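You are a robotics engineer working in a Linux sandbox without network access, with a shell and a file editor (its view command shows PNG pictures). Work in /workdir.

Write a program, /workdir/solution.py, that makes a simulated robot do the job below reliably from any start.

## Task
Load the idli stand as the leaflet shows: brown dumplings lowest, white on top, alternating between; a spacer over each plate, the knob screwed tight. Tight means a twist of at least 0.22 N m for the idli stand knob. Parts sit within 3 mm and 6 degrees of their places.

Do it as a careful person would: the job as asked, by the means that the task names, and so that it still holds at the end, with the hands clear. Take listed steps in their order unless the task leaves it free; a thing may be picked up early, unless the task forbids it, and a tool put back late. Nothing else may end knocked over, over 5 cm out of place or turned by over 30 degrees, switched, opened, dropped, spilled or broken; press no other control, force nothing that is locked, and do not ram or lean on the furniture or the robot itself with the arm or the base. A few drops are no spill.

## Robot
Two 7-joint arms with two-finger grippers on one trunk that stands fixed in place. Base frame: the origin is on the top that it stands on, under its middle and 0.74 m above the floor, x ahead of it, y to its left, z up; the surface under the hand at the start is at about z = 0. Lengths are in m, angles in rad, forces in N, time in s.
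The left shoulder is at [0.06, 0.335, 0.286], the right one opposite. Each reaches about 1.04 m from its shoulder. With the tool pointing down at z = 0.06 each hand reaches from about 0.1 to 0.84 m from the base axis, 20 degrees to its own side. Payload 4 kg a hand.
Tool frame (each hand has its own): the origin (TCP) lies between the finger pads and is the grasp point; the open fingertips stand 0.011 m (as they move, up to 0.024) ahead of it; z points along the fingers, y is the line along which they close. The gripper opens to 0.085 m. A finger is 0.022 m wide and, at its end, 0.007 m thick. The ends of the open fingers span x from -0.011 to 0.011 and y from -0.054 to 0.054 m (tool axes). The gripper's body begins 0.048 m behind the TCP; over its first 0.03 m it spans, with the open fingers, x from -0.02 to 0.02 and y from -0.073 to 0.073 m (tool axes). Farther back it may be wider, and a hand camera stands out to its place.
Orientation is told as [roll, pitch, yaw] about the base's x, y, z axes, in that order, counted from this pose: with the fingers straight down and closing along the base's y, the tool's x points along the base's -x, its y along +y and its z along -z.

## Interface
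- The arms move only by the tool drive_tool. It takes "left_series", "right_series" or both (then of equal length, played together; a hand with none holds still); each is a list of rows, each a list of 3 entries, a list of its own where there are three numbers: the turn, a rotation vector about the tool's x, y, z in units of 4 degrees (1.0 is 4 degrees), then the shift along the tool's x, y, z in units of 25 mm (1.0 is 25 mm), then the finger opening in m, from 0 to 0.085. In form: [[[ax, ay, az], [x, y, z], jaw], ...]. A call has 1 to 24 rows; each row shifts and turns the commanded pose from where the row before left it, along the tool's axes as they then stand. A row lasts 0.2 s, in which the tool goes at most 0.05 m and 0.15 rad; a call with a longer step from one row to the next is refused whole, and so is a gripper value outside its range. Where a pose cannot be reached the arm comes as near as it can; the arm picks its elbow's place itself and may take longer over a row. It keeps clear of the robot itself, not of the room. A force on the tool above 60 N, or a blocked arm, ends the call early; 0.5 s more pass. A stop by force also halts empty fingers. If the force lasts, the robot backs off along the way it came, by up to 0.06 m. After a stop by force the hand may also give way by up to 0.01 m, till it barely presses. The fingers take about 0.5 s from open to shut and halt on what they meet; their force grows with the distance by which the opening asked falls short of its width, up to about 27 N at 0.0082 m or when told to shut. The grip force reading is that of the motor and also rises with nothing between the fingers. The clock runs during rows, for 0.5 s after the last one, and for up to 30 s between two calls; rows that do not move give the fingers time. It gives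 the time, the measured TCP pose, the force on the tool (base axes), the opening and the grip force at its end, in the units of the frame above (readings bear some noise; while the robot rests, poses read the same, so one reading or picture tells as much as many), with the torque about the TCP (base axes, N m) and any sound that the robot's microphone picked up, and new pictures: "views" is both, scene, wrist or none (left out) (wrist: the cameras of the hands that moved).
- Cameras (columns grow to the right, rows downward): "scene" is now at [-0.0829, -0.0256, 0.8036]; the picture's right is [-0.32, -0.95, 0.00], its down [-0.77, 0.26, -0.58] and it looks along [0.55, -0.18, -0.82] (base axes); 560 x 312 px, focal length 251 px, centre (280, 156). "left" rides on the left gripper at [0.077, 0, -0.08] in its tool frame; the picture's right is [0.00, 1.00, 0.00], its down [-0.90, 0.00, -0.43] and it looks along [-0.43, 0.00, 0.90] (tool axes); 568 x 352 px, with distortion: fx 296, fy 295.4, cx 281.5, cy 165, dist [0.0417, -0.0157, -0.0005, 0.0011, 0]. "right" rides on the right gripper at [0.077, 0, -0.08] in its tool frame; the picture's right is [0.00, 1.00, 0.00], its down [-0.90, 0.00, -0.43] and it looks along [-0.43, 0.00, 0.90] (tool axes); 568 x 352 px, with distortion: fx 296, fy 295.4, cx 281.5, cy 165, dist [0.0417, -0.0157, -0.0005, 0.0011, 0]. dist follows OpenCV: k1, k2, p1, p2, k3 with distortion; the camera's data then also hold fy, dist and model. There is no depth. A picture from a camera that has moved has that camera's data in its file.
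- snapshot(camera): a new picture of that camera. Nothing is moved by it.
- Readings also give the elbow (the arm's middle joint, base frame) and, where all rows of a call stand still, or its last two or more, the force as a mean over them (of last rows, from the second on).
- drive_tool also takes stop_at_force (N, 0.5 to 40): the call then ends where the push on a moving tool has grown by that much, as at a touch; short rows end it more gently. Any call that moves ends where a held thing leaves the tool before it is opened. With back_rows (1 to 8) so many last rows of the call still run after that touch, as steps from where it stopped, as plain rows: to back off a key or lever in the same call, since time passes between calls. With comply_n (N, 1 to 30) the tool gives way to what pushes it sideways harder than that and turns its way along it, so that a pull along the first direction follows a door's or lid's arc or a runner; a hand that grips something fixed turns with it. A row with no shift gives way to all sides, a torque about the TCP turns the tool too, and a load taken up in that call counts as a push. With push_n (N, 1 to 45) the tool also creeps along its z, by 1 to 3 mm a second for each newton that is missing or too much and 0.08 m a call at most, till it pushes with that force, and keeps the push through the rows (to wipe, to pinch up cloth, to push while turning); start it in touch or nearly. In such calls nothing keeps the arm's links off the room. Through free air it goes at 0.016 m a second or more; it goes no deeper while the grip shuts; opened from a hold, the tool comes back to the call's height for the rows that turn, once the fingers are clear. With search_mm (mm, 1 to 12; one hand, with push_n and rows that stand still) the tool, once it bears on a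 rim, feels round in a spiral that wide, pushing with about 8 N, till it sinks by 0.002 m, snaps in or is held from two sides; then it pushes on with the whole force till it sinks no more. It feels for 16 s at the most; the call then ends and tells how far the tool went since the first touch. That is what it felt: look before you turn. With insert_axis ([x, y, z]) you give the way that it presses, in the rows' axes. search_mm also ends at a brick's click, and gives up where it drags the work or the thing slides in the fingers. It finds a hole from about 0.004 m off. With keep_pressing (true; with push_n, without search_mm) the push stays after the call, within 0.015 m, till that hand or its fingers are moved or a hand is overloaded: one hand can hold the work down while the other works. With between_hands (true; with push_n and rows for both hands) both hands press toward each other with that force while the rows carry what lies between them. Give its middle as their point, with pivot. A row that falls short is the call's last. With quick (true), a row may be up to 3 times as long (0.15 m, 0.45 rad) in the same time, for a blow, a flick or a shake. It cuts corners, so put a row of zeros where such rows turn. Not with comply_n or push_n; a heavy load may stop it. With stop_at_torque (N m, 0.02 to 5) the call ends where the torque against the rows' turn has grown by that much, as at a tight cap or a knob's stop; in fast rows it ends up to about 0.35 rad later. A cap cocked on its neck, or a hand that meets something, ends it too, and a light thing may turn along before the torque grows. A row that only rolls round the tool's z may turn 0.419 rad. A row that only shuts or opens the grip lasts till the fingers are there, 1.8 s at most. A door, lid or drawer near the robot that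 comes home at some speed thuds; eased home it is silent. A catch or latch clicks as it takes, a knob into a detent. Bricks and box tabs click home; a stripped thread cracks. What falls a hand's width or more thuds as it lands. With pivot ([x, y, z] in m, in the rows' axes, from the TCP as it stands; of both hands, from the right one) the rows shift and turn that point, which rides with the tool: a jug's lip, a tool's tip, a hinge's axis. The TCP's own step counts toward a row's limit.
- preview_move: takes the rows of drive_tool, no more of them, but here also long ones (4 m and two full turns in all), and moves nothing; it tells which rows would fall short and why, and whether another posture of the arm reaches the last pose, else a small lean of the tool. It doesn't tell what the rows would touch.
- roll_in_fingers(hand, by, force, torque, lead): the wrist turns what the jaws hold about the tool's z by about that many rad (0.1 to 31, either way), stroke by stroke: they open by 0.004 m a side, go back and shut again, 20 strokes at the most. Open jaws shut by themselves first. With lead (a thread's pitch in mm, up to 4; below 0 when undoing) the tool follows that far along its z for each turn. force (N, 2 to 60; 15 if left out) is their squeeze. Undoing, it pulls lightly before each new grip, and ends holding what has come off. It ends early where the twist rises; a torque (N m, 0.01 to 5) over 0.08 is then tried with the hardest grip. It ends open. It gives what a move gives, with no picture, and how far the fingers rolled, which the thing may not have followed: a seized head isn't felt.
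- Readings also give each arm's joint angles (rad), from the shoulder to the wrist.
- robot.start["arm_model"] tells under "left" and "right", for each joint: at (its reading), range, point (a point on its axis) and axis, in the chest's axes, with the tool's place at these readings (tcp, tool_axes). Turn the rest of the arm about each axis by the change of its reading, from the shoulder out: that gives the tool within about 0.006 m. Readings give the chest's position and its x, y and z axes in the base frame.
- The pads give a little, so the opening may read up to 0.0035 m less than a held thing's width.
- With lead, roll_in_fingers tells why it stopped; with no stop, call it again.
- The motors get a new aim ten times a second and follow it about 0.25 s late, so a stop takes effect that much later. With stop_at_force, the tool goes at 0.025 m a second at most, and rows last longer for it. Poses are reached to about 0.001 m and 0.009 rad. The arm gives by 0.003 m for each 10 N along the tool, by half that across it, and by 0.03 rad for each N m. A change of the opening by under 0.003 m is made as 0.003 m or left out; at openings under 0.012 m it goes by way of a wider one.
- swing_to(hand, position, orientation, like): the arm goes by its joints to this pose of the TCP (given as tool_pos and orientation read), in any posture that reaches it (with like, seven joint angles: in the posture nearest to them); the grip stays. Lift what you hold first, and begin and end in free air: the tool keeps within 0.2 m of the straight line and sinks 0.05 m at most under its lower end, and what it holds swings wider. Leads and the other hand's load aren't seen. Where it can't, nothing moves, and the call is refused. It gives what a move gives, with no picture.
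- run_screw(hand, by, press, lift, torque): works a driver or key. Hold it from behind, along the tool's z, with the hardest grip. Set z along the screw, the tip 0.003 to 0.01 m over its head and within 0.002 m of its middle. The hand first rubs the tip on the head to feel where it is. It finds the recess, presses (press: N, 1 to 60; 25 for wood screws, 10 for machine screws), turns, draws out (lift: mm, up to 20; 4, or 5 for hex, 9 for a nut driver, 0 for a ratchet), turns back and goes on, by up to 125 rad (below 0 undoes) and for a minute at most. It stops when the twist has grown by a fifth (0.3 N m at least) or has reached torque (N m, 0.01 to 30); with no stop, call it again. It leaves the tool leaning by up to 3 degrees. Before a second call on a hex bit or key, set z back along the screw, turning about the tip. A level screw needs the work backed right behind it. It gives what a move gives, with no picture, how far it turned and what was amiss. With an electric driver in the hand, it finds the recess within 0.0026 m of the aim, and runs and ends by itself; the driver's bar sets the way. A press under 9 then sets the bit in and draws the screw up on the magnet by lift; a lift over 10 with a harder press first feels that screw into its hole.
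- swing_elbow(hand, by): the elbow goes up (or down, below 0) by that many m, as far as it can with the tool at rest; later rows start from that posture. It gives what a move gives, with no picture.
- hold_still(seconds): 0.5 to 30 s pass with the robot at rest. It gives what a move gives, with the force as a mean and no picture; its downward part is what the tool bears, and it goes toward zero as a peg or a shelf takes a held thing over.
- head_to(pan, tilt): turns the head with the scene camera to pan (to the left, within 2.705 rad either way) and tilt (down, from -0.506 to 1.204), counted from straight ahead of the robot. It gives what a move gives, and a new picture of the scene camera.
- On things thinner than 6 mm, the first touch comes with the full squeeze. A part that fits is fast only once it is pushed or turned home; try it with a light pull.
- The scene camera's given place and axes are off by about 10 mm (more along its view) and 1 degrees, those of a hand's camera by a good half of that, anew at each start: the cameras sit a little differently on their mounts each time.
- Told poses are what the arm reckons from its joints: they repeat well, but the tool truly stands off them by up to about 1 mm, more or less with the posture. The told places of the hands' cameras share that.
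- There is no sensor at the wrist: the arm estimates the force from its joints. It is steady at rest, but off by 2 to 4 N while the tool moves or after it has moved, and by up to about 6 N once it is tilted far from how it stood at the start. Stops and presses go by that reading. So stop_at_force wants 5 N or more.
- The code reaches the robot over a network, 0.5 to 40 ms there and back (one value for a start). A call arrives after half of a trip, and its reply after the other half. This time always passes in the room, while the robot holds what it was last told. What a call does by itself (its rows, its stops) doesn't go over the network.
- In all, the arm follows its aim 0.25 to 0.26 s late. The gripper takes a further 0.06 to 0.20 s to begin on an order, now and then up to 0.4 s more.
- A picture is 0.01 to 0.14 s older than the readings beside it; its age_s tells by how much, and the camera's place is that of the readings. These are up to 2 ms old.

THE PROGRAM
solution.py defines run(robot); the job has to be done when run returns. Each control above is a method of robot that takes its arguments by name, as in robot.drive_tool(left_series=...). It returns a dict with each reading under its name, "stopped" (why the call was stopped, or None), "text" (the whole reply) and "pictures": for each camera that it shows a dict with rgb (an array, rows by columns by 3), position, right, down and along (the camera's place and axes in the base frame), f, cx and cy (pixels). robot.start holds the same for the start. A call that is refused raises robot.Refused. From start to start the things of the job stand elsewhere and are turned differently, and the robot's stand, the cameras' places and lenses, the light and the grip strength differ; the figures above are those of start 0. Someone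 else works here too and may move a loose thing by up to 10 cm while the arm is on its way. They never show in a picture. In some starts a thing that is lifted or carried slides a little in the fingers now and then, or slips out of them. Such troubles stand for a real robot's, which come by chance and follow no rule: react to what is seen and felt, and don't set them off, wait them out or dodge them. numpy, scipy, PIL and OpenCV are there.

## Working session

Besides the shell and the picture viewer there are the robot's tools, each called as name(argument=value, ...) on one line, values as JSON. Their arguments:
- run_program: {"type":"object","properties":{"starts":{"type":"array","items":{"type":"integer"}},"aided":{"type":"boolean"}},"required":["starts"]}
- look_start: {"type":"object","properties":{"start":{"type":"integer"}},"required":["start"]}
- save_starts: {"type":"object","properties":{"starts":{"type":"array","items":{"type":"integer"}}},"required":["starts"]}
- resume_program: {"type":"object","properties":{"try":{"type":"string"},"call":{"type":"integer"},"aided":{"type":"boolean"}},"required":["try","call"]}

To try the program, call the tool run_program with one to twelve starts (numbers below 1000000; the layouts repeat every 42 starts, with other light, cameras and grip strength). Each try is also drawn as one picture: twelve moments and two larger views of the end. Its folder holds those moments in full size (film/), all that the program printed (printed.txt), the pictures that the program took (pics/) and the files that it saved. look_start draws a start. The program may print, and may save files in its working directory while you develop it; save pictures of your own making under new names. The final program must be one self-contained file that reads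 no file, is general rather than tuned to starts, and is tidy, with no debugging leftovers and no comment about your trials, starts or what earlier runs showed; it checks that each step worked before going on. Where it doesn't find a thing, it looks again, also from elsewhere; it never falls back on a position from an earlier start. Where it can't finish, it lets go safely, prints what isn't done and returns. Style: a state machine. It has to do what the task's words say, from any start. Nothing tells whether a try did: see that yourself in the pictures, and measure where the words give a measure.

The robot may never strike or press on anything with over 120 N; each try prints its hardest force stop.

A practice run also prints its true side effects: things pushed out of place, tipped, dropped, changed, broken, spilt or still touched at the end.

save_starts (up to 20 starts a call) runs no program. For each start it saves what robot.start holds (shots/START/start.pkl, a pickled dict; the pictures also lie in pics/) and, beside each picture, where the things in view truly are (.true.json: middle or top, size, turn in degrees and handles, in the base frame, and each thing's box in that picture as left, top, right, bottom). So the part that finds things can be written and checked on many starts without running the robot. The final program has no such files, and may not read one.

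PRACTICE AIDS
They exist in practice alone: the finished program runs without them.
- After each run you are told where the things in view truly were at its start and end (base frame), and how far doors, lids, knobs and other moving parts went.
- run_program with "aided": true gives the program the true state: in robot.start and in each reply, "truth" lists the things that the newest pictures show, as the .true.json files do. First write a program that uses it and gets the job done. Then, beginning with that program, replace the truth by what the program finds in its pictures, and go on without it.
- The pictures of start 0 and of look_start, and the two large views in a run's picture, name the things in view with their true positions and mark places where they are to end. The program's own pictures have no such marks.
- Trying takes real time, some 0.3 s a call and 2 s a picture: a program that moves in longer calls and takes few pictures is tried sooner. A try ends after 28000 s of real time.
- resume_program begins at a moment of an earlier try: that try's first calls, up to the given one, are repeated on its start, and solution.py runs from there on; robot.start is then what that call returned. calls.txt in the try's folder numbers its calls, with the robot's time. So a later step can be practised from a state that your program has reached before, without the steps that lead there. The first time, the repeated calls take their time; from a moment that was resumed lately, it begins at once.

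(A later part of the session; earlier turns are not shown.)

```bash
cd /workdir; cat src/k_rig.py src/g_plan.py
```

```text
# ---------------------------------------------------------------- moving and looking

ARM_GIVE = 0.0006           # m by which the commanded pose leads the tool for each N of push
SOFT_HOLD = 0.45            # N of grip force that empty fingers at rest do not read
STILL = (np.zeros(3), np.zeros(3))


class Trouble(Exception):
    """A step did not go as planned; the state machine looks again and tries anew."""


def finger_hulls(opening):
    """Corner points, in the tool frame, of convex pieces that cover the fingers in a picture."""
    tip, half = fingertip(opening), opening / 2
    pad = [(x, half + y, tip - z) for x in (-0.0115, 0.0115) for y in (-0.0005, 0.008) for z in (-0.0005, 0.04)]
    link = [(x, y, z) for x in (-0.015, 0.015) for y, z in (
        (half + 0.002, tip - 0.022), (half + 0.016, tip - 0.018), (0.075, -0.055), (half + 0.002, -0.06))]
    return [np.array(piece) * (1, side, 1) for piece in (pad, link) for side in (-1, 1)]


class Hand:
    """One arm with its gripper and camera."""

    def __init__(self, rig, side):
        self.rig, self.side = rig, side
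        self.arm = Arm(rig.robot.start, side)
        self.mount = None       # the correction of the camera's told pose, once measured
        self.load = None        # the part that it holds, in the tool frame
        self.opening = 0.085
        self.aim = self.pose

    def reading(self, name):
        return np.array(self.rig.state[f"{self.side}_{name}"], float)

    @property
    def pose(self):
        return self.reading("tool_pos"), axes_from_angles(self.reading("orientation"))

    @property
    def joints(self):
        return self.reading("joint angles")

    @property
    def width(self):
        return float(self.reading("width"))

    @property
    def bears(self):
        """The downward force on the tool."""
        return -self.reading("ft_force")[2]

    @property
    def held(self):
        """The part that it holds, in the base frame."""
        return self.load.carried_to(*self.pose)

    def feels_load(self):
        """Whether the fingers press on something."""
        if self.load.kind in DUMPLINGS:
            return self.squeeze(self.opening)
        return self.width > 0.005 and self.reading("grasp_force") > 10

    def balls(self):
        return np.vstack([hand_balls(self.width)] + ([self.load.balls()] if self.load else []))

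    def play(self, rows, **options):
        """Drives rows of (turn, shift) in tool axes; returns why they were stopped, or None."""
        series = [[np.divide(spin, 4 * DEG).tolist(), np.divide(shift, 0.025).tolist(), self.opening]
                  for spin, shift in rows]
        stopped = None
        while series and not stopped:
            stopped = self.rig.call("drive_tool", **{f"{self.side}_series": series[:24]}, **options)["stopped"]
            series = series[24:]
        if stopped and self.load and "left the tool" in stopped:
            self.aim = self.pose
            raise Trouble(f"the {self.load.kind.name} slipped")
        return stopped

    def move(self, position, axes=None, step=0.025, **options):
        """Goes straight to a pose. Returns why the move was stopped, or None."""
        start, start_axes = self.aim
        axes = start_axes if axes is None else axes
        spin = rotation_vector(start_axes.T @ axes)
        count = max(1, int(np.ceil(max(np.linalg.norm(position - start) / step, np.linalg.norm(spin) / 0.1))))
        stopped = self.play([(spin / count, (position - start) / count @ start_axes @ rotation(spin * i / count))
                             for i in range(count)], **options)
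        there = np.linalg.norm(self.pose[0] - position) < 0.004 and not stopped
        self.aim = (np.array(position), axes) if there else self.pose
        return stopped

    def rise(self, height, **options):
        return self.move(self.aim[0] + height * UP, **options)

    def reach(self, target, axes=None, point=np.zeros(3), within=0.0006, **options):
        """Brings a point of the tool frame to a target, and corrects what the readings show to be left."""
        axes = self.aim[1] if axes is None else axes
        stopped = self.move(target - axes @ point, axes, **options)
        for tolerance in (0.012, 0.006, 0.004):
            error = target - self.pose[0] - self.pose[1] @ point
            if stopped or np.linalg.norm(error) > tolerance:
                raise Trouble(f"the {self.side} hand did not get there ({stopped or 'it fell short'})")
            if np.abs(error).max() < within:
                break
            stopped = self.move(self.aim[0] + 0.8 * error)

    def grip(self, opening):
        self.opening = float(opening)
        self.play([STILL] * 2)

    def squeeze(self, opening):
        """Closes on something soft and gives the fingers time to come to rest; whether they then feel it."""
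        self.opening = opening
        forces = []
        for count in (8, 2, 2, 2, 2):
            forces = [] if self.play([STILL] * count) else forces + [self.reading("grasp_force")]
            if len(forces) > 1 and SOFT_HOLD < max(forces) and max(forces[-2:]) < 4:
                return True
        return False

    def roll(self, angle, step=0.4, **options):
        """Turns about the tool's z, with any push built up first. Returns whether a rising twist stopped it."""
        count = int(np.ceil(abs(angle) / step))
        push = options.get("push_n", 0)
        still = [STILL] * (4 if push else 0)
        stopped = self.play(still + [(angle / count * UP, np.zeros(3)) for _ in range(count)], **options)
        position, axes = self.pose
        self.aim = (position if stopped else position + ARM_GIVE * push * axes[:, 2] if push else self.aim[0]), axes
        return bool(stopped) and "torque" in stopped

    def roll_left(self, direction):
        """How far the wrist can still roll that way (+1 or -1) about the tool's z."""
        ends = np.sort(self.arm.limits[6] * self.arm.sign[6] * direction)
        return ends[1] - 0.15 - self.joints[6] * self.arm.sign[6] * direction

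    def press_down(self, force):
        self.play([STILL] * 4, push_n=force, insert_axis=(-UP @ self.pose[1]).tolist())
        self.aim = self.pose[0] - ARM_GIVE * force * UP, self.aim[1]

    def nudge_down(self, force):
        """Presses down for a moment, then eases off."""
        before = self.pose[0][2]
        self.press_down(force)
        if self.pose[0][2] < before - 0.003:
            self.aim = self.pose[0], self.aim[1]
        else:
            self.rise(ARM_GIVE * force)

    def is_held_down(self, in_the_air):
        """Whether what the fingers hold resists a light pull; `in_the_air` is what the tool bears when it does not."""
        for _ in range(5):
            self.rise(0.003)
            if self.bears > in_the_air + 7:
                self.rise(-0.003)
                return True
        return False

    def swing(self, joints, splits=2):
        """Goes to a posture by the joints; in halves where the whole is refused."""
        position, axes = self.arm.forward(joints)[:2]
        try:
            reply = self.rig.call("swing_to", hand=self.side, position=position.tolist(),
                                  orientation=angles_from_axes(axes).tolist(), like=joints.tolist())
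        except Trouble:
            if not splits:
                raise
            for stop in ((self.joints + joints) / 2, joints):
                self.swing(stop, splits - 1)
            return
        self.aim = position, axes
        if reply["stopped"] or np.linalg.norm(self.pose[0] - position) > 0.008:
            self.aim = self.pose
            raise Trouble(f"the {self.side} arm's swing was stopped ({reply['stopped']})")

    def look(self):
        view = self.close_up(self.rig.robot.snapshot(camera=self.side)["pictures"][self.side])
        return self.rig.masked(view, self)

    def close_up(self, picture):
        """A picture of this hand's camera, in which only the fingers count as being in the way."""
        view, (position, axes) = View(picture, self.mount), self.pose
        for piece in finger_hulls(self.width):
            view.cover(position + piece @ axes.T)
        return view


class Rig:
    """The robot: its two hands, its head and its latest readings."""

    def __init__(self, robot):
        self.robot = robot
        self.state = robot.start
        self.hands = {side: Hand(self, side) for side in SIDES}

    def call(self, name, **arguments):
        try:
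            self.state = getattr(self.robot, name)(**arguments)
        except self.robot.Refused as refusal:
            raise Trouble(f"{name} was refused ({refusal})") from None
        return self.state

    def masked(self, view, carrier=None):
        """Marks where the robot itself shows in a picture taken by a hand or by the head."""
        view.cover(np.vstack([ring(TRUNK_FOOT[2], z, 16) for z in (0, TRUNK_FOOT[3])]))
        view.cover(TRUNK_BRACKET.world([(*corner * TRUNK_BRACKET.size, z) for z in (TRUNK_FOOT[3], BRACKET_TOP)
                                        for corner in np.array(list(product((-0.5, 0.5), repeat=2)))]))
        view.hide(np.array([(MAST_AT + MAST_SLOPE * z, 0, z, MAST_RADIUS) for z in np.arange(BRACKET_TOP, 0.7, 0.025)]))
        for hand in self.hands.values():
            view.hide(np.array([(*hand.arm.shoulder[:2], z, 0.05) for z in np.arange(0.02, 0.32, 0.04)]))
            if hand is not carrier:
                view.hide(hand.arm.balls(hand.joints, hand_balls(hand.width)))
        return view

    def look_from_head(self, pan, tilt):
        return self.masked(View(self.call("head_to", pan=pan, tilt=tilt)["pictures"]["scene"]))


# ---------------------------------------------------------------- obstacles and planning

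LINK_PADDING = 0.015        # by how much the links' balls are wider than the links


class Obstacles:
    """The table's top, upright cylinders, convex solids and balls."""

    def __init__(self):
        self.posts, self.solids, self.balls = [], [], []

    def add_solid(self, patch, faces, margin):
        """A convex solid from (outward normal, point on the face) pairs in a patch's frame."""
        normals = np.array([np.divide(n, np.linalg.norm(n)) for n, _ in faces]) @ turn(2, patch.heading).T
        points = patch.world([point for _, point in faces])
        self.solids.append((normals, (normals * points).sum(1) + margin))

    def add_box(self, patch, top, margin, lean=0.0, bottom=-1.0):
        """A box over a patch; its face on the -y side leans back by `lean` over its height."""
        x, y = patch.size / 2
        self.add_solid(patch, [((1, 0, 0), (x, 0, 0)), ((-1, 0, 0), (-x, 0, 0)),
                               ((0, 1, 0), (0, y, 0)), ((0, -top, lean), (0, -y, 0)),
                               ((0, 0, 1), (0, 0, top)), ((0, 0, -1), (0, 0, bottom))], margin)

    def clearance(self, balls, posts=()):
        """The least distance of any of the balls (..., n, 4) from the obstacles and further posts."""
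        balls = np.asarray(balls, np.float32)
        x, y, z = balls[..., 0], balls[..., 1], balls[..., 2]
        least = z.copy()
        for px, py, radius, top in np.array(self.posts + list(posts), np.float32).reshape(-1, 4):
            aside, above = np.hypot(x - px, y - py) - radius, z - top
            outside = np.hypot(np.maximum(aside, 0), np.maximum(above, 0))
            least = np.minimum(least, outside + np.minimum(np.maximum(aside, above), 0))
        for normals, offsets in self.solids:
            least = np.minimum(least, np.max([balls[..., :3] @ n - d for n, d in zip(normals, offsets)], 0))
        for bx, by, bz, radius in np.array(self.balls, np.float32).reshape(-1, 4):
            least = np.minimum(least, np.sqrt((x - bx) ** 2 + (y - by) ** 2 + (z - bz) ** 2) - radius)
        return np.nan_to_num((least - balls[..., 3]).min(-1), nan=-1.0)


def own_column(arm):
    """The arm's fixed lower part, which its hand has to keep off."""
    return [(*arm.shoulder[:2], 0.060, 0.20), (*arm.shoulder[:2], 0.066, arm.shoulder[2] + 0.06)]


def arm_clearance(arm, obstacles, joints, hand):
    position, axes, elbow, wrist = arm.forward(joints)
    return np.minimum(obstacles.clearance(arm.link_balls(elbow, wrist)) + LINK_PADDING,
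                      obstacles.clearance(carried(hand, position, axes), own_column(arm)))


@dataclass
class Postures:
    """For each of some tool paths and each wrist branch, the best way for an arm to follow it."""
    cost: np.ndarray        # (paths, 2); inf where there is none
    joints: np.ndarray      # (paths, 2, 7) at the last point of the path


def postures(arm, obstacles, points, axes, hand, room=0.002):
    """Rates straight tool paths, given as points (paths, n, 3) with fixed tool axes (paths, 3, 3)."""
    twists, flips = np.array([0, 0.35, -0.35, 0.7, -0.7, 1.1, -1.1]), np.array([1, -1])
    joints = arm.inverse(points[:, None, None], axes[:, None, None, None],
                         twists[:, None], flips[:, None, None])
    slack = arm.slack(joints).min(-1)
    with np.errstate(invalid="ignore"):
        jump = np.abs(np.diff(joints, axis=-2)).max((-1, -2), initial=0)
        fine = (slack > 0.1) & (jump < 0.8)
    cost = np.full(fine.shape, np.inf)
    paths = np.flatnonzero(fine.any((1, 2)))
    if len(paths):
        spare = np.full(len(points), -1.0)
        spare[paths] = obstacles.clearance(carried(hand, points[paths], axes[paths, None]),
                                           own_column(arm)).min(-1)
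        fine &= (spare > room)[:, None, None]
        path, _, twist = np.nonzero(fine)
        good = joints[fine]
        links = obstacles.clearance(arm.link_balls(*arm.forward(good)[2:])).min(-1, initial=1)

        def short(value, enough):
            return np.maximum(0, 1 - value / enough) ** 2

        cost[fine] = np.where(links < 0.005, np.inf, (
            3 * short(slack[fine], 0.5) + 3 * short(good[..., 3].min(-1), 0.8)
            + 2 * short(np.abs(good[..., 5]).min(-1), 0.45) + 3 * short(spare[path], 0.015)
            + 3 * short(np.pi - np.abs(good[..., 0]).max(-1), 1.4) + 2 * short(links, 0.06)
            + 0.4 * twists[twist] ** 2 + 0.5 * jump[fine]))
    best = cost.argmin(-1)[..., None]
    return Postures(np.take_along_axis(cost, best, -1)[..., 0],
                    np.take_along_axis(joints[..., -1, :], best[..., None], -2)[..., 0, :])


def travel_cost(a, b):
    """A measure for the swing between two sets of joint angles."""
    return np.sqrt((((a - b) * [1.5, 1.5, 1.2, 1.0, 0.7, 0.7, 0.4]) ** 2).sum(-1))


def joint_line(a, b, step=0.035):
    return np.linspace(a, b, 2 + int(travel_cost(a, b) / step))


def route(arm, obstacles, start, goal, hand, upright=None):
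    """Joint angles to swing through from start to goal, or None.

    With `upright`, a direction in the tool frame, that direction is kept pointing roughly up.
    """
    ends = arm_clearance(arm, obstacles, np.array([start, goal]), hand)

    def passable(joints):
        need = np.minimum(margin, np.minimum(ends[0] - 0.002 + 0.04 * travel_cost(joints, start),
                                             ends[1] - 0.002 + 0.04 * travel_cost(joints, goal)))
        fine = arm_clearance(arm, obstacles, joints, hand) > need
        return fine if upright is None else fine & ((arm.forward(joints)[1] @ upright)[:, 2] > np.cos(tilt))

    def joined(a, b):
        line = joint_line(a, b)[1:]
        return passable(line[::6]).all() and passable(line).all()

    def raised(joints):
        position, axes = arm.forward(joints)[:2]
        inward = np.r_[(arm.shoulder - position)[:2], 0]
        shifts = np.array([rise * UP + share * inward for rise in (0.06, 0.13, 0.22) for share in (0, 0.2, -0.2)])
        return arm.inverse(position + shifts, axes, joints[2] * arm.sign[2], np.sign(joints[5]))

    random = np.random.default_rng(0)
    for tilt, margin, count, spread in ((20 * DEG, 0.022, 150, 0.25), (45 * DEG, 0.018, 300, 0.5),
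                                        (np.pi, 0.014, 500, 0.9)):
        if not passable(np.array([start, goal])).all():
            continue
        between = start + random.random((count, 1)) * (goal - start) + random.normal(0, spread, (count, 7))
        nodes = np.vstack([raised(start), raised(goal), between])
        nodes = nodes[arm.slack(nodes) > 0.1]
        nodes = np.vstack([start, goal, nodes[passable(nodes)][:70]])
        lengths = travel_cost(nodes[:, None], nodes[None]) + 0.3
        checked = set()
        for _ in range(250):
            distance, before = dijkstra(lengths, indices=1, return_predecessors=True)
            if not np.isfinite(distance[0]):
                break
            path = [0]
            while path[-1] != 1:
                path.append(before[path[-1]])
            for a, b in zip(path, path[1:]):
                if (a, b) not in checked and not joined(nodes[a], nodes[b]):
                    lengths[a, b] = lengths[b, a] = np.inf
                    break
                checked.add((a, b))
            else:
                return [stop for a, b in zip(path, path[1:]) for stop in short_swings(arm, nodes[a], nodes[b])]
    return None


def short_swings(arm, a, b):
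    """Splits a swing until the tool stays close to the straight line in each part."""
    path = arm.forward(np.linspace(a, b, 11))[0]
    stray = np.linalg.norm(path - np.linspace(path[0], path[-1], 11), axis=1).max()
    sag = min(path[0, 2], path[-1, 2]) - path[:, 2].min()
    if stray < 0.11 and sag < 0.03 and np.abs(a - b).max() < 2.6:
        return [b]
    return short_swings(arm, a, (a + b) / 2) + short_swings(arm, (a + b) / 2, b)
```

```bash
cd /workdir; cat src/f_things.py; cat dev/w.py dev/build.py dev/st.py
```

```text
# ---------------------------------------------------------------- the parts

PLATE_FACE, HUB_TOP, HUB_RADIUS, BORE_RADIUS = 0.012, 0.026, 0.011, 0.0045
WELL_CIRCLE, WELL_FLOOR = 0.046, 0.002
COLLAR_TOP, ROD_TOP, ROD_RADIUS, TIER = 0.022, 0.163, 0.004, 0.044
ROD_SHOULDER = 0.152        # above it the rod is a thinner thread
STEAM_HOLES = np.vstack([ring(0.052, PLATE_FACE, 4), ring(0.064, PLATE_FACE, 4, 6 * DEG),
                         ring(0.064, PLATE_FACE, 4, -6 * DEG)])


@dataclass(frozen=True)
class Kind:
    """A kind of part: its shape and how it is held."""
    name: str
    profile: tuple          # (radius, height) points of its outline, from the base up
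    rough: float            # how far the true outline strays from that
    width: float            # between the fingers when held
    clear: float            # the opening with which the fingers go round it
    bite: float             # how far above its base the fingers end
    leans: tuple            # leans of the tool in degrees, the best first
    rests: tuple = ()       # tilts in degrees at which it lies when it has toppled

    @property
    def radius(self):
        return max(r for r, _ in self.profile)

    @property
    def waist(self):
        """The height at which it is widest."""
        return float(np.mean([z for r, z in self.profile if r == self.radius]))

    @property
    def height(self):
        return self.profile[-1][1]


DUMPLING = dict(profile=((0.011, 0), (0.0160, 0.005), (0.0178, 0.012), (0.0158, 0.019), (0.009, 0.027), (0.001, 0.033)),
                rough=0.0007, width=0.035, clear=0.048, bite=0.0075, leans=(0, 10, -10, 20, -20, 30, -30, 40, 50),
                rests=(73, 92, 135))
PLATE = Kind("plate", ((0.066, 0), (0.082, PLATE_FACE - 0.001), (0.082, PLATE_FACE), (HUB_RADIUS, HUB_TOP)),
             0.0001, 0.022, 0.044, 0.0147, (40, 47, 34, 54, 61, 68))
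SPACER = Kind("spacer", ((0.011, 0), (0.011, 0.018)),
              0.0001, 0.022, 0.042, 0.003, (40, 47, 34, 54, 61, 20, 0, -20, 68), (90,))
KNOB = Kind("knob", ((0.0105, 0), (0.018, 0.014), (0.018, 0.025), (0.016, 0.027)),
            0.0005, 0.0355, 0.054, 0.008, (0, 20, -20, 40, -35, 55, 66), (62, 90, 180))
BROWN = Kind("brown dumpling", **DUMPLING)
WHITE = Kind("white dumpling", **DUMPLING)
STAND = Kind("stand", ((0.062, 0), (0.062, 0.003), (HUB_RADIUS, COLLAR_TOP)), 0.0001, 0.008, 0.040, 0.130, (47, 54, 61))
DUMPLINGS = (BROWN, WHITE)


@dataclass(eq=False)
class Thing:
    """One part: the middle of its base and its own axes. A plate's x axis points to steam holes."""
    kind: Kind
    at: np.ndarray
    axes: np.ndarray = field(default_factory=lambda: np.eye(3))
    doubt: bool = False     # whether it has fallen, and has not been looked at closely since
    credit: int = 1         # how many pictures may fail to show it before it counts as gone

    @property
    def yaw(self):
        return bearing((0, 0), self.axes[:, 0])

    @property
    def tilt(self):
        return float(np.arccos(np.clip(self.axes[2, 2], -1, 1)))

    @property
    def middle(self):
        return self.place(self.kind.waist * UP)

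    @property
    def bottom(self):
        """The height of its lowest point."""
        sine = np.sin(self.tilt)
        return self.at[2] + min(z * self.axes[2, 2] - radius * sine for radius, z in self.kind.profile)

    @property
    def upset(self):
        """Whether it has toppled, or may have."""
        return self.doubt or self.tilt > 30 * DEG

    def place(self, points):
        """Points of the part's own frame, in the frame that the part is given in."""
        return self.at + points @ self.axes.T

    def moved(self, motion):
        """The part after a shift (first three numbers) and a turn about its middle (last three)."""
        spin = rotation(motion[3:])
        return Thing(self.kind, self.middle + motion[:3] + spin @ (self.at - self.middle), spin @ self.axes)

    def seen_from(self, position, axes):
        return Thing(self.kind, (self.at - position) @ axes, axes.T @ self.axes)

    def carried_to(self, position, axes):
        return Thing(self.kind, position + axes @ self.at, axes @ self.axes)

    def skin(self, count=72):
        """Points on its surface, in its own frame."""
        return np.vstack([ring(radius, z, count) for radius, z in self.kind.profile])

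    def posts(self):
        """Upright cylinders (x, y, radius, top) that hold it."""
        x, y, z = self.at
        if self.kind is PLATE:
            return [(x, y, PLATE.radius, z + PLATE_FACE), (x, y, HUB_RADIUS, z + HUB_TOP)]
        if self.kind is STAND:
            return [(x, y, STAND.radius, 0.008), (x, y, 0.035, 0.016), (x, y, HUB_RADIUS, COLLAR_TOP),
                    (x, y, ROD_RADIUS, ROD_TOP)]
        points = self.place(self.skin(12))
        return [(*self.middle[:2], np.hypot(*(points - self.middle)[:, :2].T).max(), points[:, 2].max())]

    def balls(self):
        """Balls that hold it, for when it is carried."""
        if self.kind is PLATE:
            rim = np.vstack([ring(0.071, 0.008, 16), ring(0.035, 0.008, 6)])
            return np.c_[self.place(rim), np.full(len(rim), 0.012)]
        if self.kind is STAND:
            return np.c_[self.place(ring(0.052, 0.010, 12)), np.full(12, 0.010)]
        return np.array([[*self.middle, self.kind.radius + 0.002]])


def well_of(plate, index):
    return plate.place(ring(WELL_CIRCLE, WELL_FLOOR, 4, 45 * DEG)[index])


def resting(kind, middle, floor, tilt=0.0, heading=0.0):
    """A part that lies on a floor, tilted toward a heading."""
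    part = Thing(kind, np.zeros(3), turn(2, heading) @ turn(1, tilt))
    part.at = at_height(middle - part.middle, floor - part.bottom)
    return part


def finger_drop(kind, lean):
    """How far below the TCP the fingers' lowest corner is while they hold this kind of part."""
    return fingertip(kind.width) * np.cos(lean) + 0.011 * np.abs(np.sin(lean))


def grip_offset(kind, heading, lean):
    """From the middle of a part's base to the TCP, with the pads' lowest corner on the part's axis."""
    axes = tool_axes(heading, lean)
    corner = -0.011 * np.clip(lean / (35 * DEG), -1, 1)
    offset = -axes[..., 0] * corner - axes[..., 2] * fingertip(kind.width)
    offset[..., 2] = kind.bite + finger_drop(kind, lean)
    return offset
import pickle as _pk, time as _tm, traceback as _tb
_KINDS={'idli stand foot':STAND,'idli plate':PLATE,'brass spacer':SPACER,'ragi dumpling':BROWN,'rice dumpling':WHITE}
def _thing(t):
    k=_KINDS[t['name']]; th=Thing(k,at_height(t['centre'],0 if k is STAND else t['centre'][2]-k.height/2),turn(2,np.radians(t['yaw']))); th.raw=t; return th
def run(robot):
    np.set_printoptions(precision=1,suppress=True,linewidth=200)
    log=open('log.txt','w',buffering=1); looks=[]; G={'truth':[],'state':'','calls':0}; t0=_tm.time()
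    def L(*a): print(*a,file=log)
    def mm(v): return (np.asarray(v)*1e3).round(1)
    def err(th):
        c=[t for t in G['truth'] if t.kind is th.kind]
        if not c: return 'n/a'
        t=min(c,key=lambda t:np.linalg.norm(t.at-th.at))
        return f"{mm(th.at-t.at)}"+(f" yaw{wrap(th.yaw-t.yaw,np.pi/2)/DEG:.1f}" if th.kind is PLATE else '')+f" tilt{th.tilt/DEG:.0f}/{t.raw['tilt']}"
    class R:
        Refused=robot.Refused; start=robot.start
        def __getattr__(s,name):
            def f(**kw):
                r=getattr(robot,name)(**kw); G['calls']+=1
                if r.get('truth') is not None: G['truth']=[_thing(t) for t in r['truth'] if t['name'] in _KINDS]; G['raw']=r['truth']
                x=[l[:100] for l in r.get('text','').split('\n') if 'heard' in l or 'went since' in l]
                if name=='swing_to' and np.linalg.norm(np.array(r[kw['hand']+'_tool_pos'])-kw['position'])>0.004: L('     swing off',G['calls'],mm(np.array(r[kw['hand']+'_tool_pos'])-kw['position']),np.round(kw['like'],2).tolist(),r[kw['hand']+'_joint angles'],r['text'][:150])
                if r.get('stopped') or x:
                    h=job.hand; L('     *',G['calls'],name,(r.get('stopped') or '')[:75],x or '',mm(r[h.side+'_tool_pos']),'F',r[h.side+'_ft_force'],'Tz',r[h.side+'_wrist_torque'][2],'w',r[h.side+'_width'],r[h.side+'_grasp_force'])
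                return r
            return f
    job=Job(R()); W=job.world
    _look=Hand.look
    def look(h):
        v=_look(h); looks.append(dict(pic=v.picture,pose=h.pose,width=h.width,side=h.side,mount=h.mount,truth=G.get('raw'),state=G['state'],done=job.done,hidden=cv2.imencode('.png',v.hidden)[1],
            load=h.load and (h.load.kind.name,h.load.at.copy(),h.load.axes.copy()),things=[(t.kind.name,t.at.copy(),t.axes.copy(),t in W.stack) for t in W.things()]))
        looks[-1]['pic']=dict(v.picture,rgb=cv2.imencode('.png',v.rgb)[1]); return v
    Hand.look=look
    _cl=Job.check_load
    def cl(s,v):
        a=s.hand.held; ok=_cl(s,v); L('   load',len(looks)-1,ok,'before',err(a),'after',err(s.hand.held),'w',s.hand.width,s.hand.reading('grasp_force')); return ok
    Job.check_load=cl
    _cal=globals()['calibrate']
    def cal(v,s):
        m,sc=_cal(v,s); L('   mount',(m[:3]/DEG).round(2).tolist(),mm(m[3:]),'scatter %.2f'%sc,[len(x.holes) for x in s]); return m,sc
    globals()['calibrate']=cal
    _th=Job.take_hold
    def th(h,k):
        if job.plan and G['state']=='pick': L('   part err',err(job.plan.part))
        _th(h,k); L('   hold',h.width,h.reading('grasp_force'))
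    Job.take_hold=staticmethod(th)
    _lg=job.let_go
    def lg(o):
        if G['state']=='fill':
            T=[t for t in G['truth'] if t.kind is PLATE and abs(t.at[2]-W.top().at[2])<0.004]
            if T: G['well']=min((well_of(T[0],i) for i in range(4)),key=lambda w:gap(w,job.goal().at))
        _lg(o)
    job.let_go=lg
    _sg=job.sight_goal
    def sg(v):
        s=_sg(v)
        if s and s.thing.kind in DUMPLINGS: L('   seen off',mm(s.thing.at-job.goal().at)[:2],'%.1f'%(gap(s.thing.at,job.goal().at)*1e3),'sup %.2f shown %.2f pleats %.2f'%(s.support,s.shown,pleats(v,s.thing)))
        return s
    job.sight_goal=sg
    def wrapstate(name):
        f=getattr(job,name)
        def g():
            G['state']=name; n=len(looks); c=G['calls']
            if _tm.time()-t0>2700: raise RuntimeError('watchdog')
            try: r=f()
            except Trouble as e: L(f'{name} [{c}] looks {n}-{len(looks)-1} TROUBLE {e}',[(t.kind.name,mm(t.at).tolist(),t.raw['tilt']) for t in G['truth'] if t.raw['tilt']>2]); raise
            p=job.plan; x=''
            if name=='choose' and p: x=f'#{job.done} {p.part.kind.name} {p.side} lean {p.pick_lean/DEG:.0f}/{p.place_lean/DEG:.0f} cost {p.cost:.1f} from {mm(p.part.at)} to {mm(p.goal.at)} -> {r.name}'
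            if name in('aim','carry','locate') and W.stand: x='top err '+err(W.top())
            if name=='inspect': t=W.loose[-1]; x=f'{t.kind.name} {mm(t.middle)} '+err(Thing(t.kind,t.middle-t.kind.waist*UP,t.axes))
            if name=='screw': x='2nd top err '+err(W.top())
            if name=='thread': x='plate/spacer '+str(mm(job.hand.pose[0]))
            if name=='check' and r is State.CHOOSE and W.stack:
                t=W.stack[-1]; x='goal-truth '+err(t)+' top '+err(W.top())
                D=[d for d in G['truth'] if d.kind is t.kind and np.linalg.norm(d.at-t.at)<0.012]
                P=[q for q in G['truth'] if q.kind is PLATE and abs(q.at[2]-W.top().at[2])<0.004]
                if t.kind in DUMPLINGS and D and P: x+=f" INWELL {min(gap(D[0].at,well_of(P[0],i)) for i in range(4))*1e3:.1f}" 
            if name=='survey': x=f'table {mm(W.table.centre)} {W.table.heading/DEG:.0f} leaflet {mm(W.leaflet.centre)} tray {mm(W.tray.centre)} {W.tray.heading/DEG:.0f}'
            if name=='search': x=f'lacking {[W.lacking(k) for k in SUPPLY]}'
            if x or name not in('pick','set_down','fill'): L(f'{name} [{c}] looks {n}-{len(looks)-1} t{job.rig.state["t"]:.0f} r{_tm.time()-t0:.0f}',x)
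            return r
        setattr(job,name,g)
    for st in State:
        if st is not State.END: wrapstate(st.name.lower())
    if RESUME:
        import re
        run_,i,first,side=RESUME; ls=_pk.load(open(f'/workdir/runs/{run_}/looks.pkl','rb')); l=ls[i]
        t=[x for x in open(f'/workdir/runs/{run_}/log.txt') if x.startswith('survey') and 'table' in x][-1]; log.write(t)
        n=[float(x) for x in re.findall(r'-?\d+\.?\d*',t.split('table')[1])]
        W.table=Patch(np.array(n[:3])/1e3,n[3]*DEG,TABLE_SIZE); W.leaflet=Patch(np.array(n[4:7])/1e3,n[3]*DEG,np.array([LEAFLET_WIDTH,LEAFLET_DEPTH])); W.tray=Patch(np.array(n[7:10])/1e3,n[10]*DEG,TRAY_SIZE)
        W.choose_parking(); KK={k.name:k for k in(PLATE,SPACER,KNOB,BROWN,WHITE,STAND)}
        for nme,a,x,stk in l['things']:
            t=Thing(KK[nme],a,x,credit=2)
            if t.kind is STAND: W.stand=t
            else: (W.stack if stk else W.loose).append(t)
        for q in ls[:i+1]: job.rig.hands[q['side']].mount=q['mount']
        job.done=len(W.stack); job.hand=job.rig.hands[side]; job.unsure=first=='CHECK'
        job.survey=lambda: State[first]
    try: job.run()
    except Exception: print(_tb.format_exc()[-900:]); L(_tb.format_exc())
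    finally: _pk.dump(looks,open('looks.pkl','wb'))
    print('tilted',[(t.kind.name,mm(t.at).tolist(),t.raw['tilt']) for t in G['truth'] if t.raw['tilt']>2])
    print('done',job.done,'troubles',job.troubles,'real',round(_tm.time()-t0))
import glob,sys,os
core=''.join(open(f).read() for f in sorted(glob.glob('/workdir/src/*.py'))).rstrip()+'\n'
open('/workdir/dev/core.py','w').write(core)
extra=''.join('\n\n'+open('/workdir/dev/'+f).read() for f in sys.argv[1:] if f!='final')
extra+=f"\nRESUME={os.environ.get('RESUME','None')}\n" if 'w.py' in sys.argv else ''
if len(sys.argv)>1: open('/workdir/solution.py','w').write(core+extra)
"""state(run, look) -> Job with fake hands in the world of that look"""
import re,pickle,os
from dry import *
import lk
def state(run,i,start=None):
    ls=lk.looks(run); l=ls[i]; s=start or int(run.split('start')[1])
    st=pickle.load(open(f'/workdir/shots/{s}/start.pkl','rb'))
    W=World({h:Arm(st,h) for h in SIDES})
    t=[x for x in open(f'/workdir/runs/{run}/log.txt') if x.startswith('survey') and 'table' in x][-1]
    n=[float(x) for x in re.findall(r'-?\d+\.?\d*',t.split('table')[1])]
    W.table=Patch(np.array(n[:3])/1e3,n[3]*DEG,TABLE_SIZE); W.leaflet=Patch(np.array(n[4:7])/1e3,n[3]*DEG,np.array([LEAFLET_WIDTH,LEAFLET_DEPTH])); W.tray=Patch(np.array(n[7:10])/1e3,n[10]*DEG,TRAY_SIZE)
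    W.choose_parking()
    for nme,a,x,stk in l['things']:
        t=Thing(lk.KINDS[nme],a,x)
        if t.kind is STAND: W.stand=t
        else: (W.stack if stk else W.loose).append(t)
    job=fake(W); job.done=len(W.stack)
    return job,ls
```

```bash
cd /workdir; cat src/f_when_seen.py
```

```text
# ---------------------------------------------------------------- finding parts in pictures

def freedom(shifts=(), spins=(), axes=np.eye(3)):
    """The ways a part may differ from a guess: likely shifts along and turns about the given axes."""
    rows = [np.r_[size * axis, 0, 0, 0] for size, axis in zip(shifts, axes.T) if size]
    return np.array(rows + [np.r_[0, 0, 0, size * axis] for size, axis in zip(spins, axes.T) if size])


STANDING = freedom((0.02, 0.02), (0, 0, 0.2))
STACKED = freedom((0.02, 0.02, 0.002), (0.02, 0.02, 0.2))


@dataclass
class Sighting:
    """A part as fitted to one picture."""
    thing: Thing
    shown: float            # the share of its outline that the picture shows
    support: float          # the share of that which lies on an edge
    holes: dict             # of a plate: the pixels of the steam holes that were found
    inside: dict            # its colour
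    outside: dict           # the colour round it
    leeway: float           # by how much its height may be off

    def contrast(self, name):
        return self.inside[name] - self.outside[name]


def outline(view, thing, count=48):
    """Points of a part (in its own frame) on its outline in a picture, and the outward normals there."""
    points, normals = thing.skin(), ring(1, 0, count)[:, :2]
    return points[(view.project(thing.place(points)) @ normals.T).argmax(0)], normals


def nearest_edges(view, pixels, normals, reach, shade=None):
    """The likeliest colour edge along each normal: how far out it lies, and how strong it is.

    With `shade`, an image of the view, the edges are those at which it falls off outward.
    """
    steps = np.arange(-np.ceil(reach) - 1, np.ceil(reach) + 1.1, 0.5)
    lines = pixels[:, None] + normals[:, None] * steps[:, None]
    aside = normals[:, None, ::-1] * (1, -1)
    values = sum(view.sample(view.colour if shade is None else shade, lines + side * aside) for side in (-1, 0, 1)) / 3
    slope = -np.gradient(values, 0.5, axis=1)
    if shade is None:
        slope = np.linalg.norm(slope, axis=-1) / (values[..., 0].mean(1)[:, None] + 15)
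    before, here, after = slope[:, :-2], slope[:, 1:-1], slope[:, 2:]
    peaks = np.where((here >= before) & (here > after) & view.shows(lines)[:, 1:-1], here, 0)
    best = np.arange(len(pixels)), (peaks * np.exp(-(steps[1:-1] / reach) ** 2)).argmax(1)
    bend = np.minimum(before[best] + after[best] - 2 * here[best], -1e-6)
    return steps[1:-1][best[1]] + np.clip(0.25 * (before[best] - after[best]) / bend, -0.3, 0.3), peaks[best]


def steam_holes(view, plate, slack, scales=(1.0,)):
    """Looks for the pattern of holes on a plate's face; returns the plate that fits and the holes' pixels."""
    step = 0.0005
    face = level_grid((0, 0), step * np.ceil((0.072 * max(scales) + slack) / step), step, PLATE_FACE)
    pixels = view.project(plate.place(face))
    picture = view.sample(view.colour, pixels)
    blur = [cv2.GaussianBlur(picture, (0, 0), size / step) for size in (0.0009, 0.0022)]
    spot = (blur[0] - blur[1]) / (blur[1][..., :1] + 15)
    strength = np.hypot(np.minimum(spot[..., 0], 0), np.linalg.norm(spot[..., 1:], axis=-1))
    strength *= ndimage.minimum_filter(view.shows(pixels), 11)
    peaks = (strength == ndimage.maximum_filter(strength, 7)) & (strength > 0.018)
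    if peaks.sum() < 3:
        return plate, {}
    distance, nearest = ndimage.distance_transform_edt(~peaks, step, return_indices=True)
    matches = np.minimum(strength[tuple(nearest)], 0.08) * np.exp(-(distance / 0.0014) ** 2)
    shifts = level_grid((0, 0), slack, 0.001).reshape(-1, 3)
    turns = np.arange(-45, 45) * DEG
    patterns = np.multiply.outer(scales, STEAM_HOLES @ np.swapaxes(turn(2, turns), 1, 2))

    def cells(points):
        return np.round(points[..., 1::-1] / step).astype(int) @ (len(face), 1)

    places = cells(patterns)[:, :, None] + cells(shifts)[:, None] + matches.size // 2
    best = np.unravel_index(matches.ravel()[places].sum(-1).argmax(), places.shape[:3])
    found = {}
    for index in np.flatnonzero(distance.ravel()[places[best]] < 0.0016):
        row, column = nearest.reshape(2, -1)[:, places[best][index]]
        patch = np.s_[max(row - 4, 0):row + 5, max(column - 4, 0):column + 5]
        weights = np.maximum(strength[patch] - 0.5 * strength[row, column], 0)[..., None]
        found[index] = (pixels[patch] * weights).sum((0, 1)) / weights.sum()
    middle = view.origin + (plate.place(shifts[best[2]] + PLATE_FACE * UP) - view.origin) / scales[best[0]]
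    return Thing(PLATE, middle - PLATE_FACE * plate.axes[:, 2], plate.axes @ turn(2, turns[best[1]])), found


def fit(view, guess, ways=STANDING, reach=0.004):
    """Moves a guess, in the given ways, until it lies on the part's edges and holes in a picture."""
    scale = view.scale_at(guess.middle)
    noise = np.hypot(0.5, guess.kind.rough * scale)
    shade = None
    if guess.kind in DUMPLINGS and ways is STANDING and guess.bottom > COLLAR_TOP:   # not the well's rim
        shade = view.light if guess.kind is WHITE else view.redness + 0.02 * view.colour[..., 1]
    if guess.kind in (PLATE, STAND) and not view.trusted:       # the camera may be off along its view
        ways, reach = np.vstack([ways, np.r_[0.012 * view.axes[:, 2], 0, 0, 0]]), max(reach, 0.008)
    amounts, thing, holes = np.zeros(len(ways) + 1), guess, {}
    rounds = [max(reach * scale, 3), max(reach * scale / 2, 3 * noise), 3 * noise]
    for number, span in enumerate(rounds):
        if guess.kind is PLATE and number:
            turned, holes = steam_holes(view, thing, 0.003 if number == 1 else 0.001)
            guess, thing = (Thing(PLATE, part.at, part.axes @ thing.axes.T @ turned.axes) for part in (guess, thing))
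        points, normals = outline(view, thing)
        pixels = view.project(thing.place(points))
        shown = view.shows(pixels - 2 * normals) & view.shows(pixels + 2 * normals)
        if shown.sum() < 8:
            return None
        offsets, strength = nearest_edges(view, pixels, normals, span, shade)
        edges = (pixels * normals).sum(1) + offsets
        weights = shown * np.minimum(strength / 0.06, 1) / noise * (0.4 if len(holes) > 4 else 1)
        marks, targets = STEAM_HOLES[list(holes)], np.reshape(list(holes.values()), (-1, 2))

        def misses(amounts):
            part = guess.moved(amounts[:-1] @ ways)
            seen = view.project(part.place(np.vstack([points, marks])))
            off_edge = (seen[:len(points)] * normals).sum(1) + amounts[-1] * noise / 2 - edges
            return np.r_[weights * off_edge, (seen[len(points):] - targets).ravel() / 0.4, amounts]

        amounts = least_squares(misses, amounts, loss="cauchy", f_scale=span / noise / 2, xtol=1e-3, ftol=1e-3).x
        thing = guess.moved(amounts[:-1] @ ways)
        left = np.abs(misses(amounts)[:len(points)]) / np.maximum(weights, 1e-6)
        support = ((left < max(span / 1.5, 2 * noise)) & (strength > 0.025))[shown].mean()
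        if support < 0.4:
            return None
    middle = view.project(thing.middle)
    inner = np.vstack([middle + share * (pixels[shown] - middle) for share in (0.55, 0.75)])
    outer = (pixels + normals * (2.5 + 0.0015 * scale))[shown]
    inside, outside = ({name: float(np.median(view.sample(getattr(view, name), band)))
                        for name in ("light", "warmth", "redness", "yellowness")} for band in (inner, outer))
    return Sighting(thing, shown.mean(), support, holes, inside, outside, 0.005 if view.trusted else 0.025)


def prominence(view, kind):
    """A picture in which this kind of part is bright against the table and the tray."""
    if kind is SPACER:
        return view.yellowness * (view.redness > -0.05)
    if kind is KNOB:
        return -0.5 * view.light - view.warmth
    if kind is WHITE:
        return view.light - 0.5 * view.warmth
    if kind is BROWN:
        return 2 * (np.minimum(view.redness, 0.15) - view.yellowness)
    return 0.3 * view.light - view.warmth


def disc_contrast(values, counts, step, radius, least=(0.4, 0.4)):
    """On a grid, by how much a disc's values pass those round it; nan where too few cells count."""
    radii = np.linalg.norm(level_grid((0, 0), step * np.ceil((1.2 * radius + 0.0075) / step), step), axis=-1)
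    counts, means = counts.astype(np.float32), []
    for area, enough in zip((radii < radius, (radii > radius + step) & (radii < radii[0].min() + step / 2)), least):
        total, share = (cv2.filter2D(image, -1, area / area.sum(), borderType=cv2.BORDER_CONSTANT)
                        for image in (values * counts, counts))
        means.append(total / np.where(share > enough, share, np.nan))
    return means[0] - means[1]


def roundness(colours, step, radius):
    """On a grid, how well the edges round each cell run along a circle."""
    colours = cv2.GaussianBlur(colours, (0, 0), 0.8)
    down, right = np.gradient(colours, axis=(0, 1)) / (colours[..., :1] + 15)
    edges = ((right + 1j * down) ** 2).sum(-1) / ((right ** 2 + down ** 2).sum(-1) + 0.0004)
    offsets = level_grid((0, 0), step * np.ceil(1.5 * radius / step), step) @ (1, 1j, 0)
    band = np.exp(-((np.abs(offsets) - radius) / 0.002) ** 2)
    circle = band / band.sum() * np.exp(2j * np.angle(offsets))
    return sum(cv2.filter2D(part(edges).astype(np.float32), -1, part(circle)) for part in (np.real, np.imag))


def blobs(view, kind, z):
    """Pixels where a picture has a blob like this kind of part standing at height z, the likeliest first."""
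    def canvas(step, spread):
        half = min(spread * (view.origin[2] - z), 0.5)
        return view.project(level_grid(view.onto([view.centre], z)[0], half, step, z + kind.waist))

    def peaks(pixels, step, score, least):
        score = np.nan_to_num(score)
        best = (score == ndimage.maximum_filter(score, int(2 * kind.radius / step))) & (score > least)
        return [pixel for pixel in pixels[best][np.argsort(-score[best])] if coloured_like(view, kind, pixel, z)]

    step = 0.004 if kind.radius > 0.05 else 0.0025
    pixels = canvas(step, 1.4)
    contrast = disc_contrast(view.sample(prominence(view, kind), pixels), view.shows(pixels), step, kind.radius)
    found = peaks(pixels, step, contrast, 0.12)[:9]
    if kind is BROWN:       # on the table's wood it shows more by its round outline than by its colour
        step = 0.0015
        pixels = canvas(step, 1.0)
        redness, yellowness = (view.sample(image, pixels) for image in (view.redness, view.yellowness))
        brown = ndimage.binary_erosion(view.shows(pixels) & (ndimage.uniform_filter(redness) > 0.16) & (yellowness < 0.3))
        score = roundness(view.sample(view.colour, pixels), step, kind.radius) + 6 * np.minimum(
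            disc_contrast(-yellowness, brown, step, kind.radius - 0.0015, (0.75, 0.3)), 0.08)
        found = peaks(pixels, step, score, 0.5)[:3] + found
    return found


def has_colours(kind, redness, yellowness):
    if kind is SPACER:
        return redness > 0 and yellowness > 0.4
    if kind is BROWN:
        return redness > 0.16 and yellowness < 0.2
    return -0.15 < redness < 0.18 and abs(yellowness) < 0.35


def coloured_like(view, kind, pixel, z):
    """Whether the patch round a pixel has the colours of this kind of part."""
    patch = pixel + ring(0.55 * kind.radius * view.focal[0] / (view.origin[2] - z), 0, 12)[:, :2]
    return has_colours(kind, *(np.median(view.sample(image, patch)) for image in (view.redness, view.yellowness)))


def recognised(sighting):
    """Whether a fit has the outline and the colours of its kind, and stands out as that kind does."""
    if sighting is None:
        return False
    kind = sighting.thing.kind
    if kind is PLATE and len(sighting.holes) >= 6 and sighting.support > 0.5:
        return True
    lighter, warmer = sighting.contrast("light"), sighting.contrast("warmth")
    stands_out = {WHITE: lighter > 0.3, KNOB: lighter < 0.05 and lighter + warmer < -0.35,
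                  PLATE: warmer < -0.12, STAND: warmer < -0.12}.get(kind, True)
    return (sighting.shown > 0.45 and sighting.support > 0.8 and stands_out
            and has_colours(kind, sighting.inside["redness"], sighting.inside["yellowness"]))


def confirmed(sighting):
    """Whether a fit bears out a part that is known to be about there; glare may wash out its colours."""
    return recognised(sighting) or sighting is not None and sighting.shown > 0.45 and sighting.support > 0.85 and (
        abs(sighting.contrast("light")) + abs(sighting.contrast("warmth")) > 0.12)


def in_fingers(sighting):
    """Whether a fit shows the part that should be between the fingers."""
    if sighting is None or sighting.thing.kind is PLATE:
        return sighting is not None and len(sighting.holes) >= 3 and sighting.support > 0.6
    return sighting.support > 0.62 and has_colours(
        sighting.thing.kind, sighting.inside["redness"], sighting.inside["yellowness"])


def in_place(sighting, goal):
    """Whether a fit shows the part at or near its goal on the stand, where steel is all round it."""
    if sighting is None or abs(sighting.thing.at[2] - goal.at[2]) > sighting.leeway:
        return False
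    if goal.kind in (PLATE, STAND):
        unmoved = gap(sighting.thing.at, goal.at) < 0.004 and sighting.shown > 0.22 and sighting.support > 0.9
        return unmoved or recognised(sighting) and (goal.kind is STAND or len(sighting.holes) >= 3)
    return (sighting.support > 0.65 and (goal.kind is not WHITE or sighting.contrast("light") > 0.15)
            and has_colours(goal.kind, sighting.inside["redness"], sighting.inside["yellowness"]))


def spot(view, kind, floor):
    """The parts of one kind in a picture; floor(point) is the height that a part there stands on."""
    found = []
    for pixel in blobs(view, kind, floor(None)):
        z = floor(view.onto([pixel], floor(None) + kind.waist)[0])
        sighting = fit(view, Thing(kind, at_height(view.onto([pixel], z + kind.waist)[0], z)), reach=0.005)
        if recognised(sighting) and all(gap(sighting.thing.at, other.thing.at) > kind.radius for other in found):
            sighting.thing.at[2] = z
            found.append(sighting)
    return found


def blobs_near(view, part, within):
    """A part moved to each of the blobs of its kind that are near it, the nearest first."""
    pixels = blobs(view, part.kind, part.bottom)
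    shifts = view.onto(pixels, part.middle[2]) - part.middle if pixels else []
    return [Thing(part.kind, part.at + shift, part.axes) for shift in sorted(shifts, key=np.linalg.norm)
            if np.linalg.norm(shift) < within]


def find_near(view, guess, ways, accept, others=()):
    """Fits a part at its expected place; failing that, where its like shows nearby, away from the others."""
    def by_holes(plate):
        plate, holes = steam_holes(view, plate, 0.016, (1.0,) if view.trusted else np.arange(0.88, 1.13, 0.02))
        return [plate] if len(holes) >= 5 else []

    first = by_holes(guess) if guess.kind is PLATE and not view.trusted else []
    sighting = fit(view, first[0], ways, 0.003) if first else fit(view, guess, ways, 0.007)
    if accept(sighting):
        return sighting
    guesses = blobs_near(view, guess, 0.15)
    if guess.kind is PLATE:
        guesses = chain(chain.from_iterable(map(by_holes, [guess] + guesses[:3])), guesses)
    for moved in guesses:
        sighting = fit(view, moved, ways, 0.005)
        if accept(sighting) and recognised(sighting) and all(gap(moved.at, other.at) > 0.03 for other in others):
            return sighting
    return None


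def evenly(corners, count):
    """Evenly spaced pixels along a closed line, and its normals there."""
    corners = np.vstack([corners, corners[:1]])
    run = np.r_[0, np.cumsum(np.linalg.norm(np.diff(corners, axis=0), axis=1))]
    pixels = np.stack([np.interp(np.linspace(0, run[-1], count, endpoint=False), run, axis) for axis in corners.T], -1)
    along = np.roll(pixels, 1, 0) - np.roll(pixels, -1, 0)
    return pixels, along[:, ::-1] * (1, -1) / np.maximum(np.linalg.norm(along, axis=1, keepdims=True), 1e-6)


def edge_match(view, part):
    """How well a picture's edges run along the outline and base of a part, and the part shifted to fit."""
    skin = view.project(part.place(part.skin(36)))
    lines = [evenly(cv2.convexHull(skin.astype(np.float32))[:, 0], 60)]
    if (view.origin - part.at) @ part.axes[:, 2] < 0:
        lines.append(evenly(skin[:36], 24))
    pixels, normals = map(np.vstack, zip(*lines))
    shifts = level_grid((0, 0), 0.005 * view.scale_at(part.middle), 1.0)[..., :2].reshape(-1, 1, 2)
    right, down = (view.sample(slope, pixels + shifts) for slope in view.slopes)
    across = np.linalg.norm(right * normals[:, :1] + down * normals[:, 1:], axis=-1)
    along = np.linalg.norm(right * normals[:, 1:] - down * normals[:, :1], axis=-1)
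    scores = ((across - along) / (across + along + 0.05) * view.shows(pixels + shifts)).mean(1)
    shifted = view.onto(view.project(part.middle) + shifts[scores.argmax()], part.middle[2])[0]
    return scores.max(), Thing(part.kind, part.at + shifted - part.middle, part.axes)


def pleats(view, dumpling):
    """How plainly the ten pleats of an upright dumpling show round its tip, from 0 to 1."""
    heights = np.arange(0.015, 0.0291, 0.002)
    radii = np.interp(heights, *np.array(dumpling.kind.profile).T[::-1])
    rings = np.array([ring(radius, z, 60) for radius, z in zip(radii, heights)])
    shifts = level_grid((0, 0), 0.002 * view.scale_at(dumpling.middle), 1.0)[..., :2].reshape(-1, 1, 1, 2)
    pixels = view.project(dumpling.place(rings)) + shifts
    light = view.sample(view.light, pixels)
    ripple = np.clip((light - ndimage.uniform_filter1d(light, 6, axis=-1, mode="wrap")) * view.shows(pixels), -0.03, 0.03)
    power = np.abs(np.fft.rfft(ripple.mean(1), axis=-1)) ** 2
    return float((power[:, 10] / (power[:, 3:20].sum(1) + 1e-9)).max())


def attitude(views, guess, poses=None):
    """How a part lies near a guess, or None if the pictures show none. The first picture tells its place.

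    `poses` are the pairs of tilt and heading to choose from; if left out, all in which it can rest.
    """
    kind = guess.kind
    poses = poses or [(0.0, 0.0)] + [(tilt * DEG, heading * DEG) for tilt in kind.rests
                                     for heading in range(0, 360 if tilt < 180 else 1, 15)]
    scores, parts = np.zeros(len(poses)), None
    for view in views:
        places = [guess] + [blob for blob in blobs_near(view, guess, 0.02)[:1] if gap(blob.at, guess.at) > 0.002]
        matches = [max((edge_match(view, resting(kind, place.middle, guess.bottom, *pose)) for place in places),
                       key=lambda match: match[0]) for pose in poses]
        scores += [score for score, _ in matches]
        if kind in DUMPLINGS and poses[0][0] == 0:
            scores[0] += 0.2 * (pleats(view, matches[0][1]) - 0.27)
        parts = parts or [part for _, part in matches]
    return parts[scores.argmax()] if scores.max() / len(views) > (0.16 if kind is BROWN else 0.25) else None


def calibrate(views, sightings):
    """A hand camera's mount, and the scatter in pixels, from its pictures of one plate at rest.

    The holes of one picture share the arm's error, so their mean counts for less than their pattern.
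    """
    ways = freedom((0.01, 0.01, 0.0005), (0, 0, 0.1))
    spread = np.array([0.01, 0.01, 0.01, 0.006, 0.006, 0.01])
    plate = sightings[0].thing

    def pixel_misses(amounts):
        part = plate.moved(amounts[6:] @ ways)
        for view, sighting in zip(views, sightings):
            view.remount(amounts[:6] * spread)
            yield view.project(part.place(STEAM_HOLES[list(sighting.holes)])) - list(sighting.holes.values())

    def misses(amounts):
        return np.concatenate([amounts] + [np.r_[off.mean(0) / 0.6, (off - off.mean(0)).ravel() / 0.2]
                                           for off in pixel_misses(amounts)])

    amounts = least_squares(misses, np.zeros(6 + len(ways)), loss="soft_l1", f_scale=2.0).x
    return amounts[:6] * spread, np.percentile(np.abs(np.vstack(list(pixel_misses(amounts)))), 80)
```

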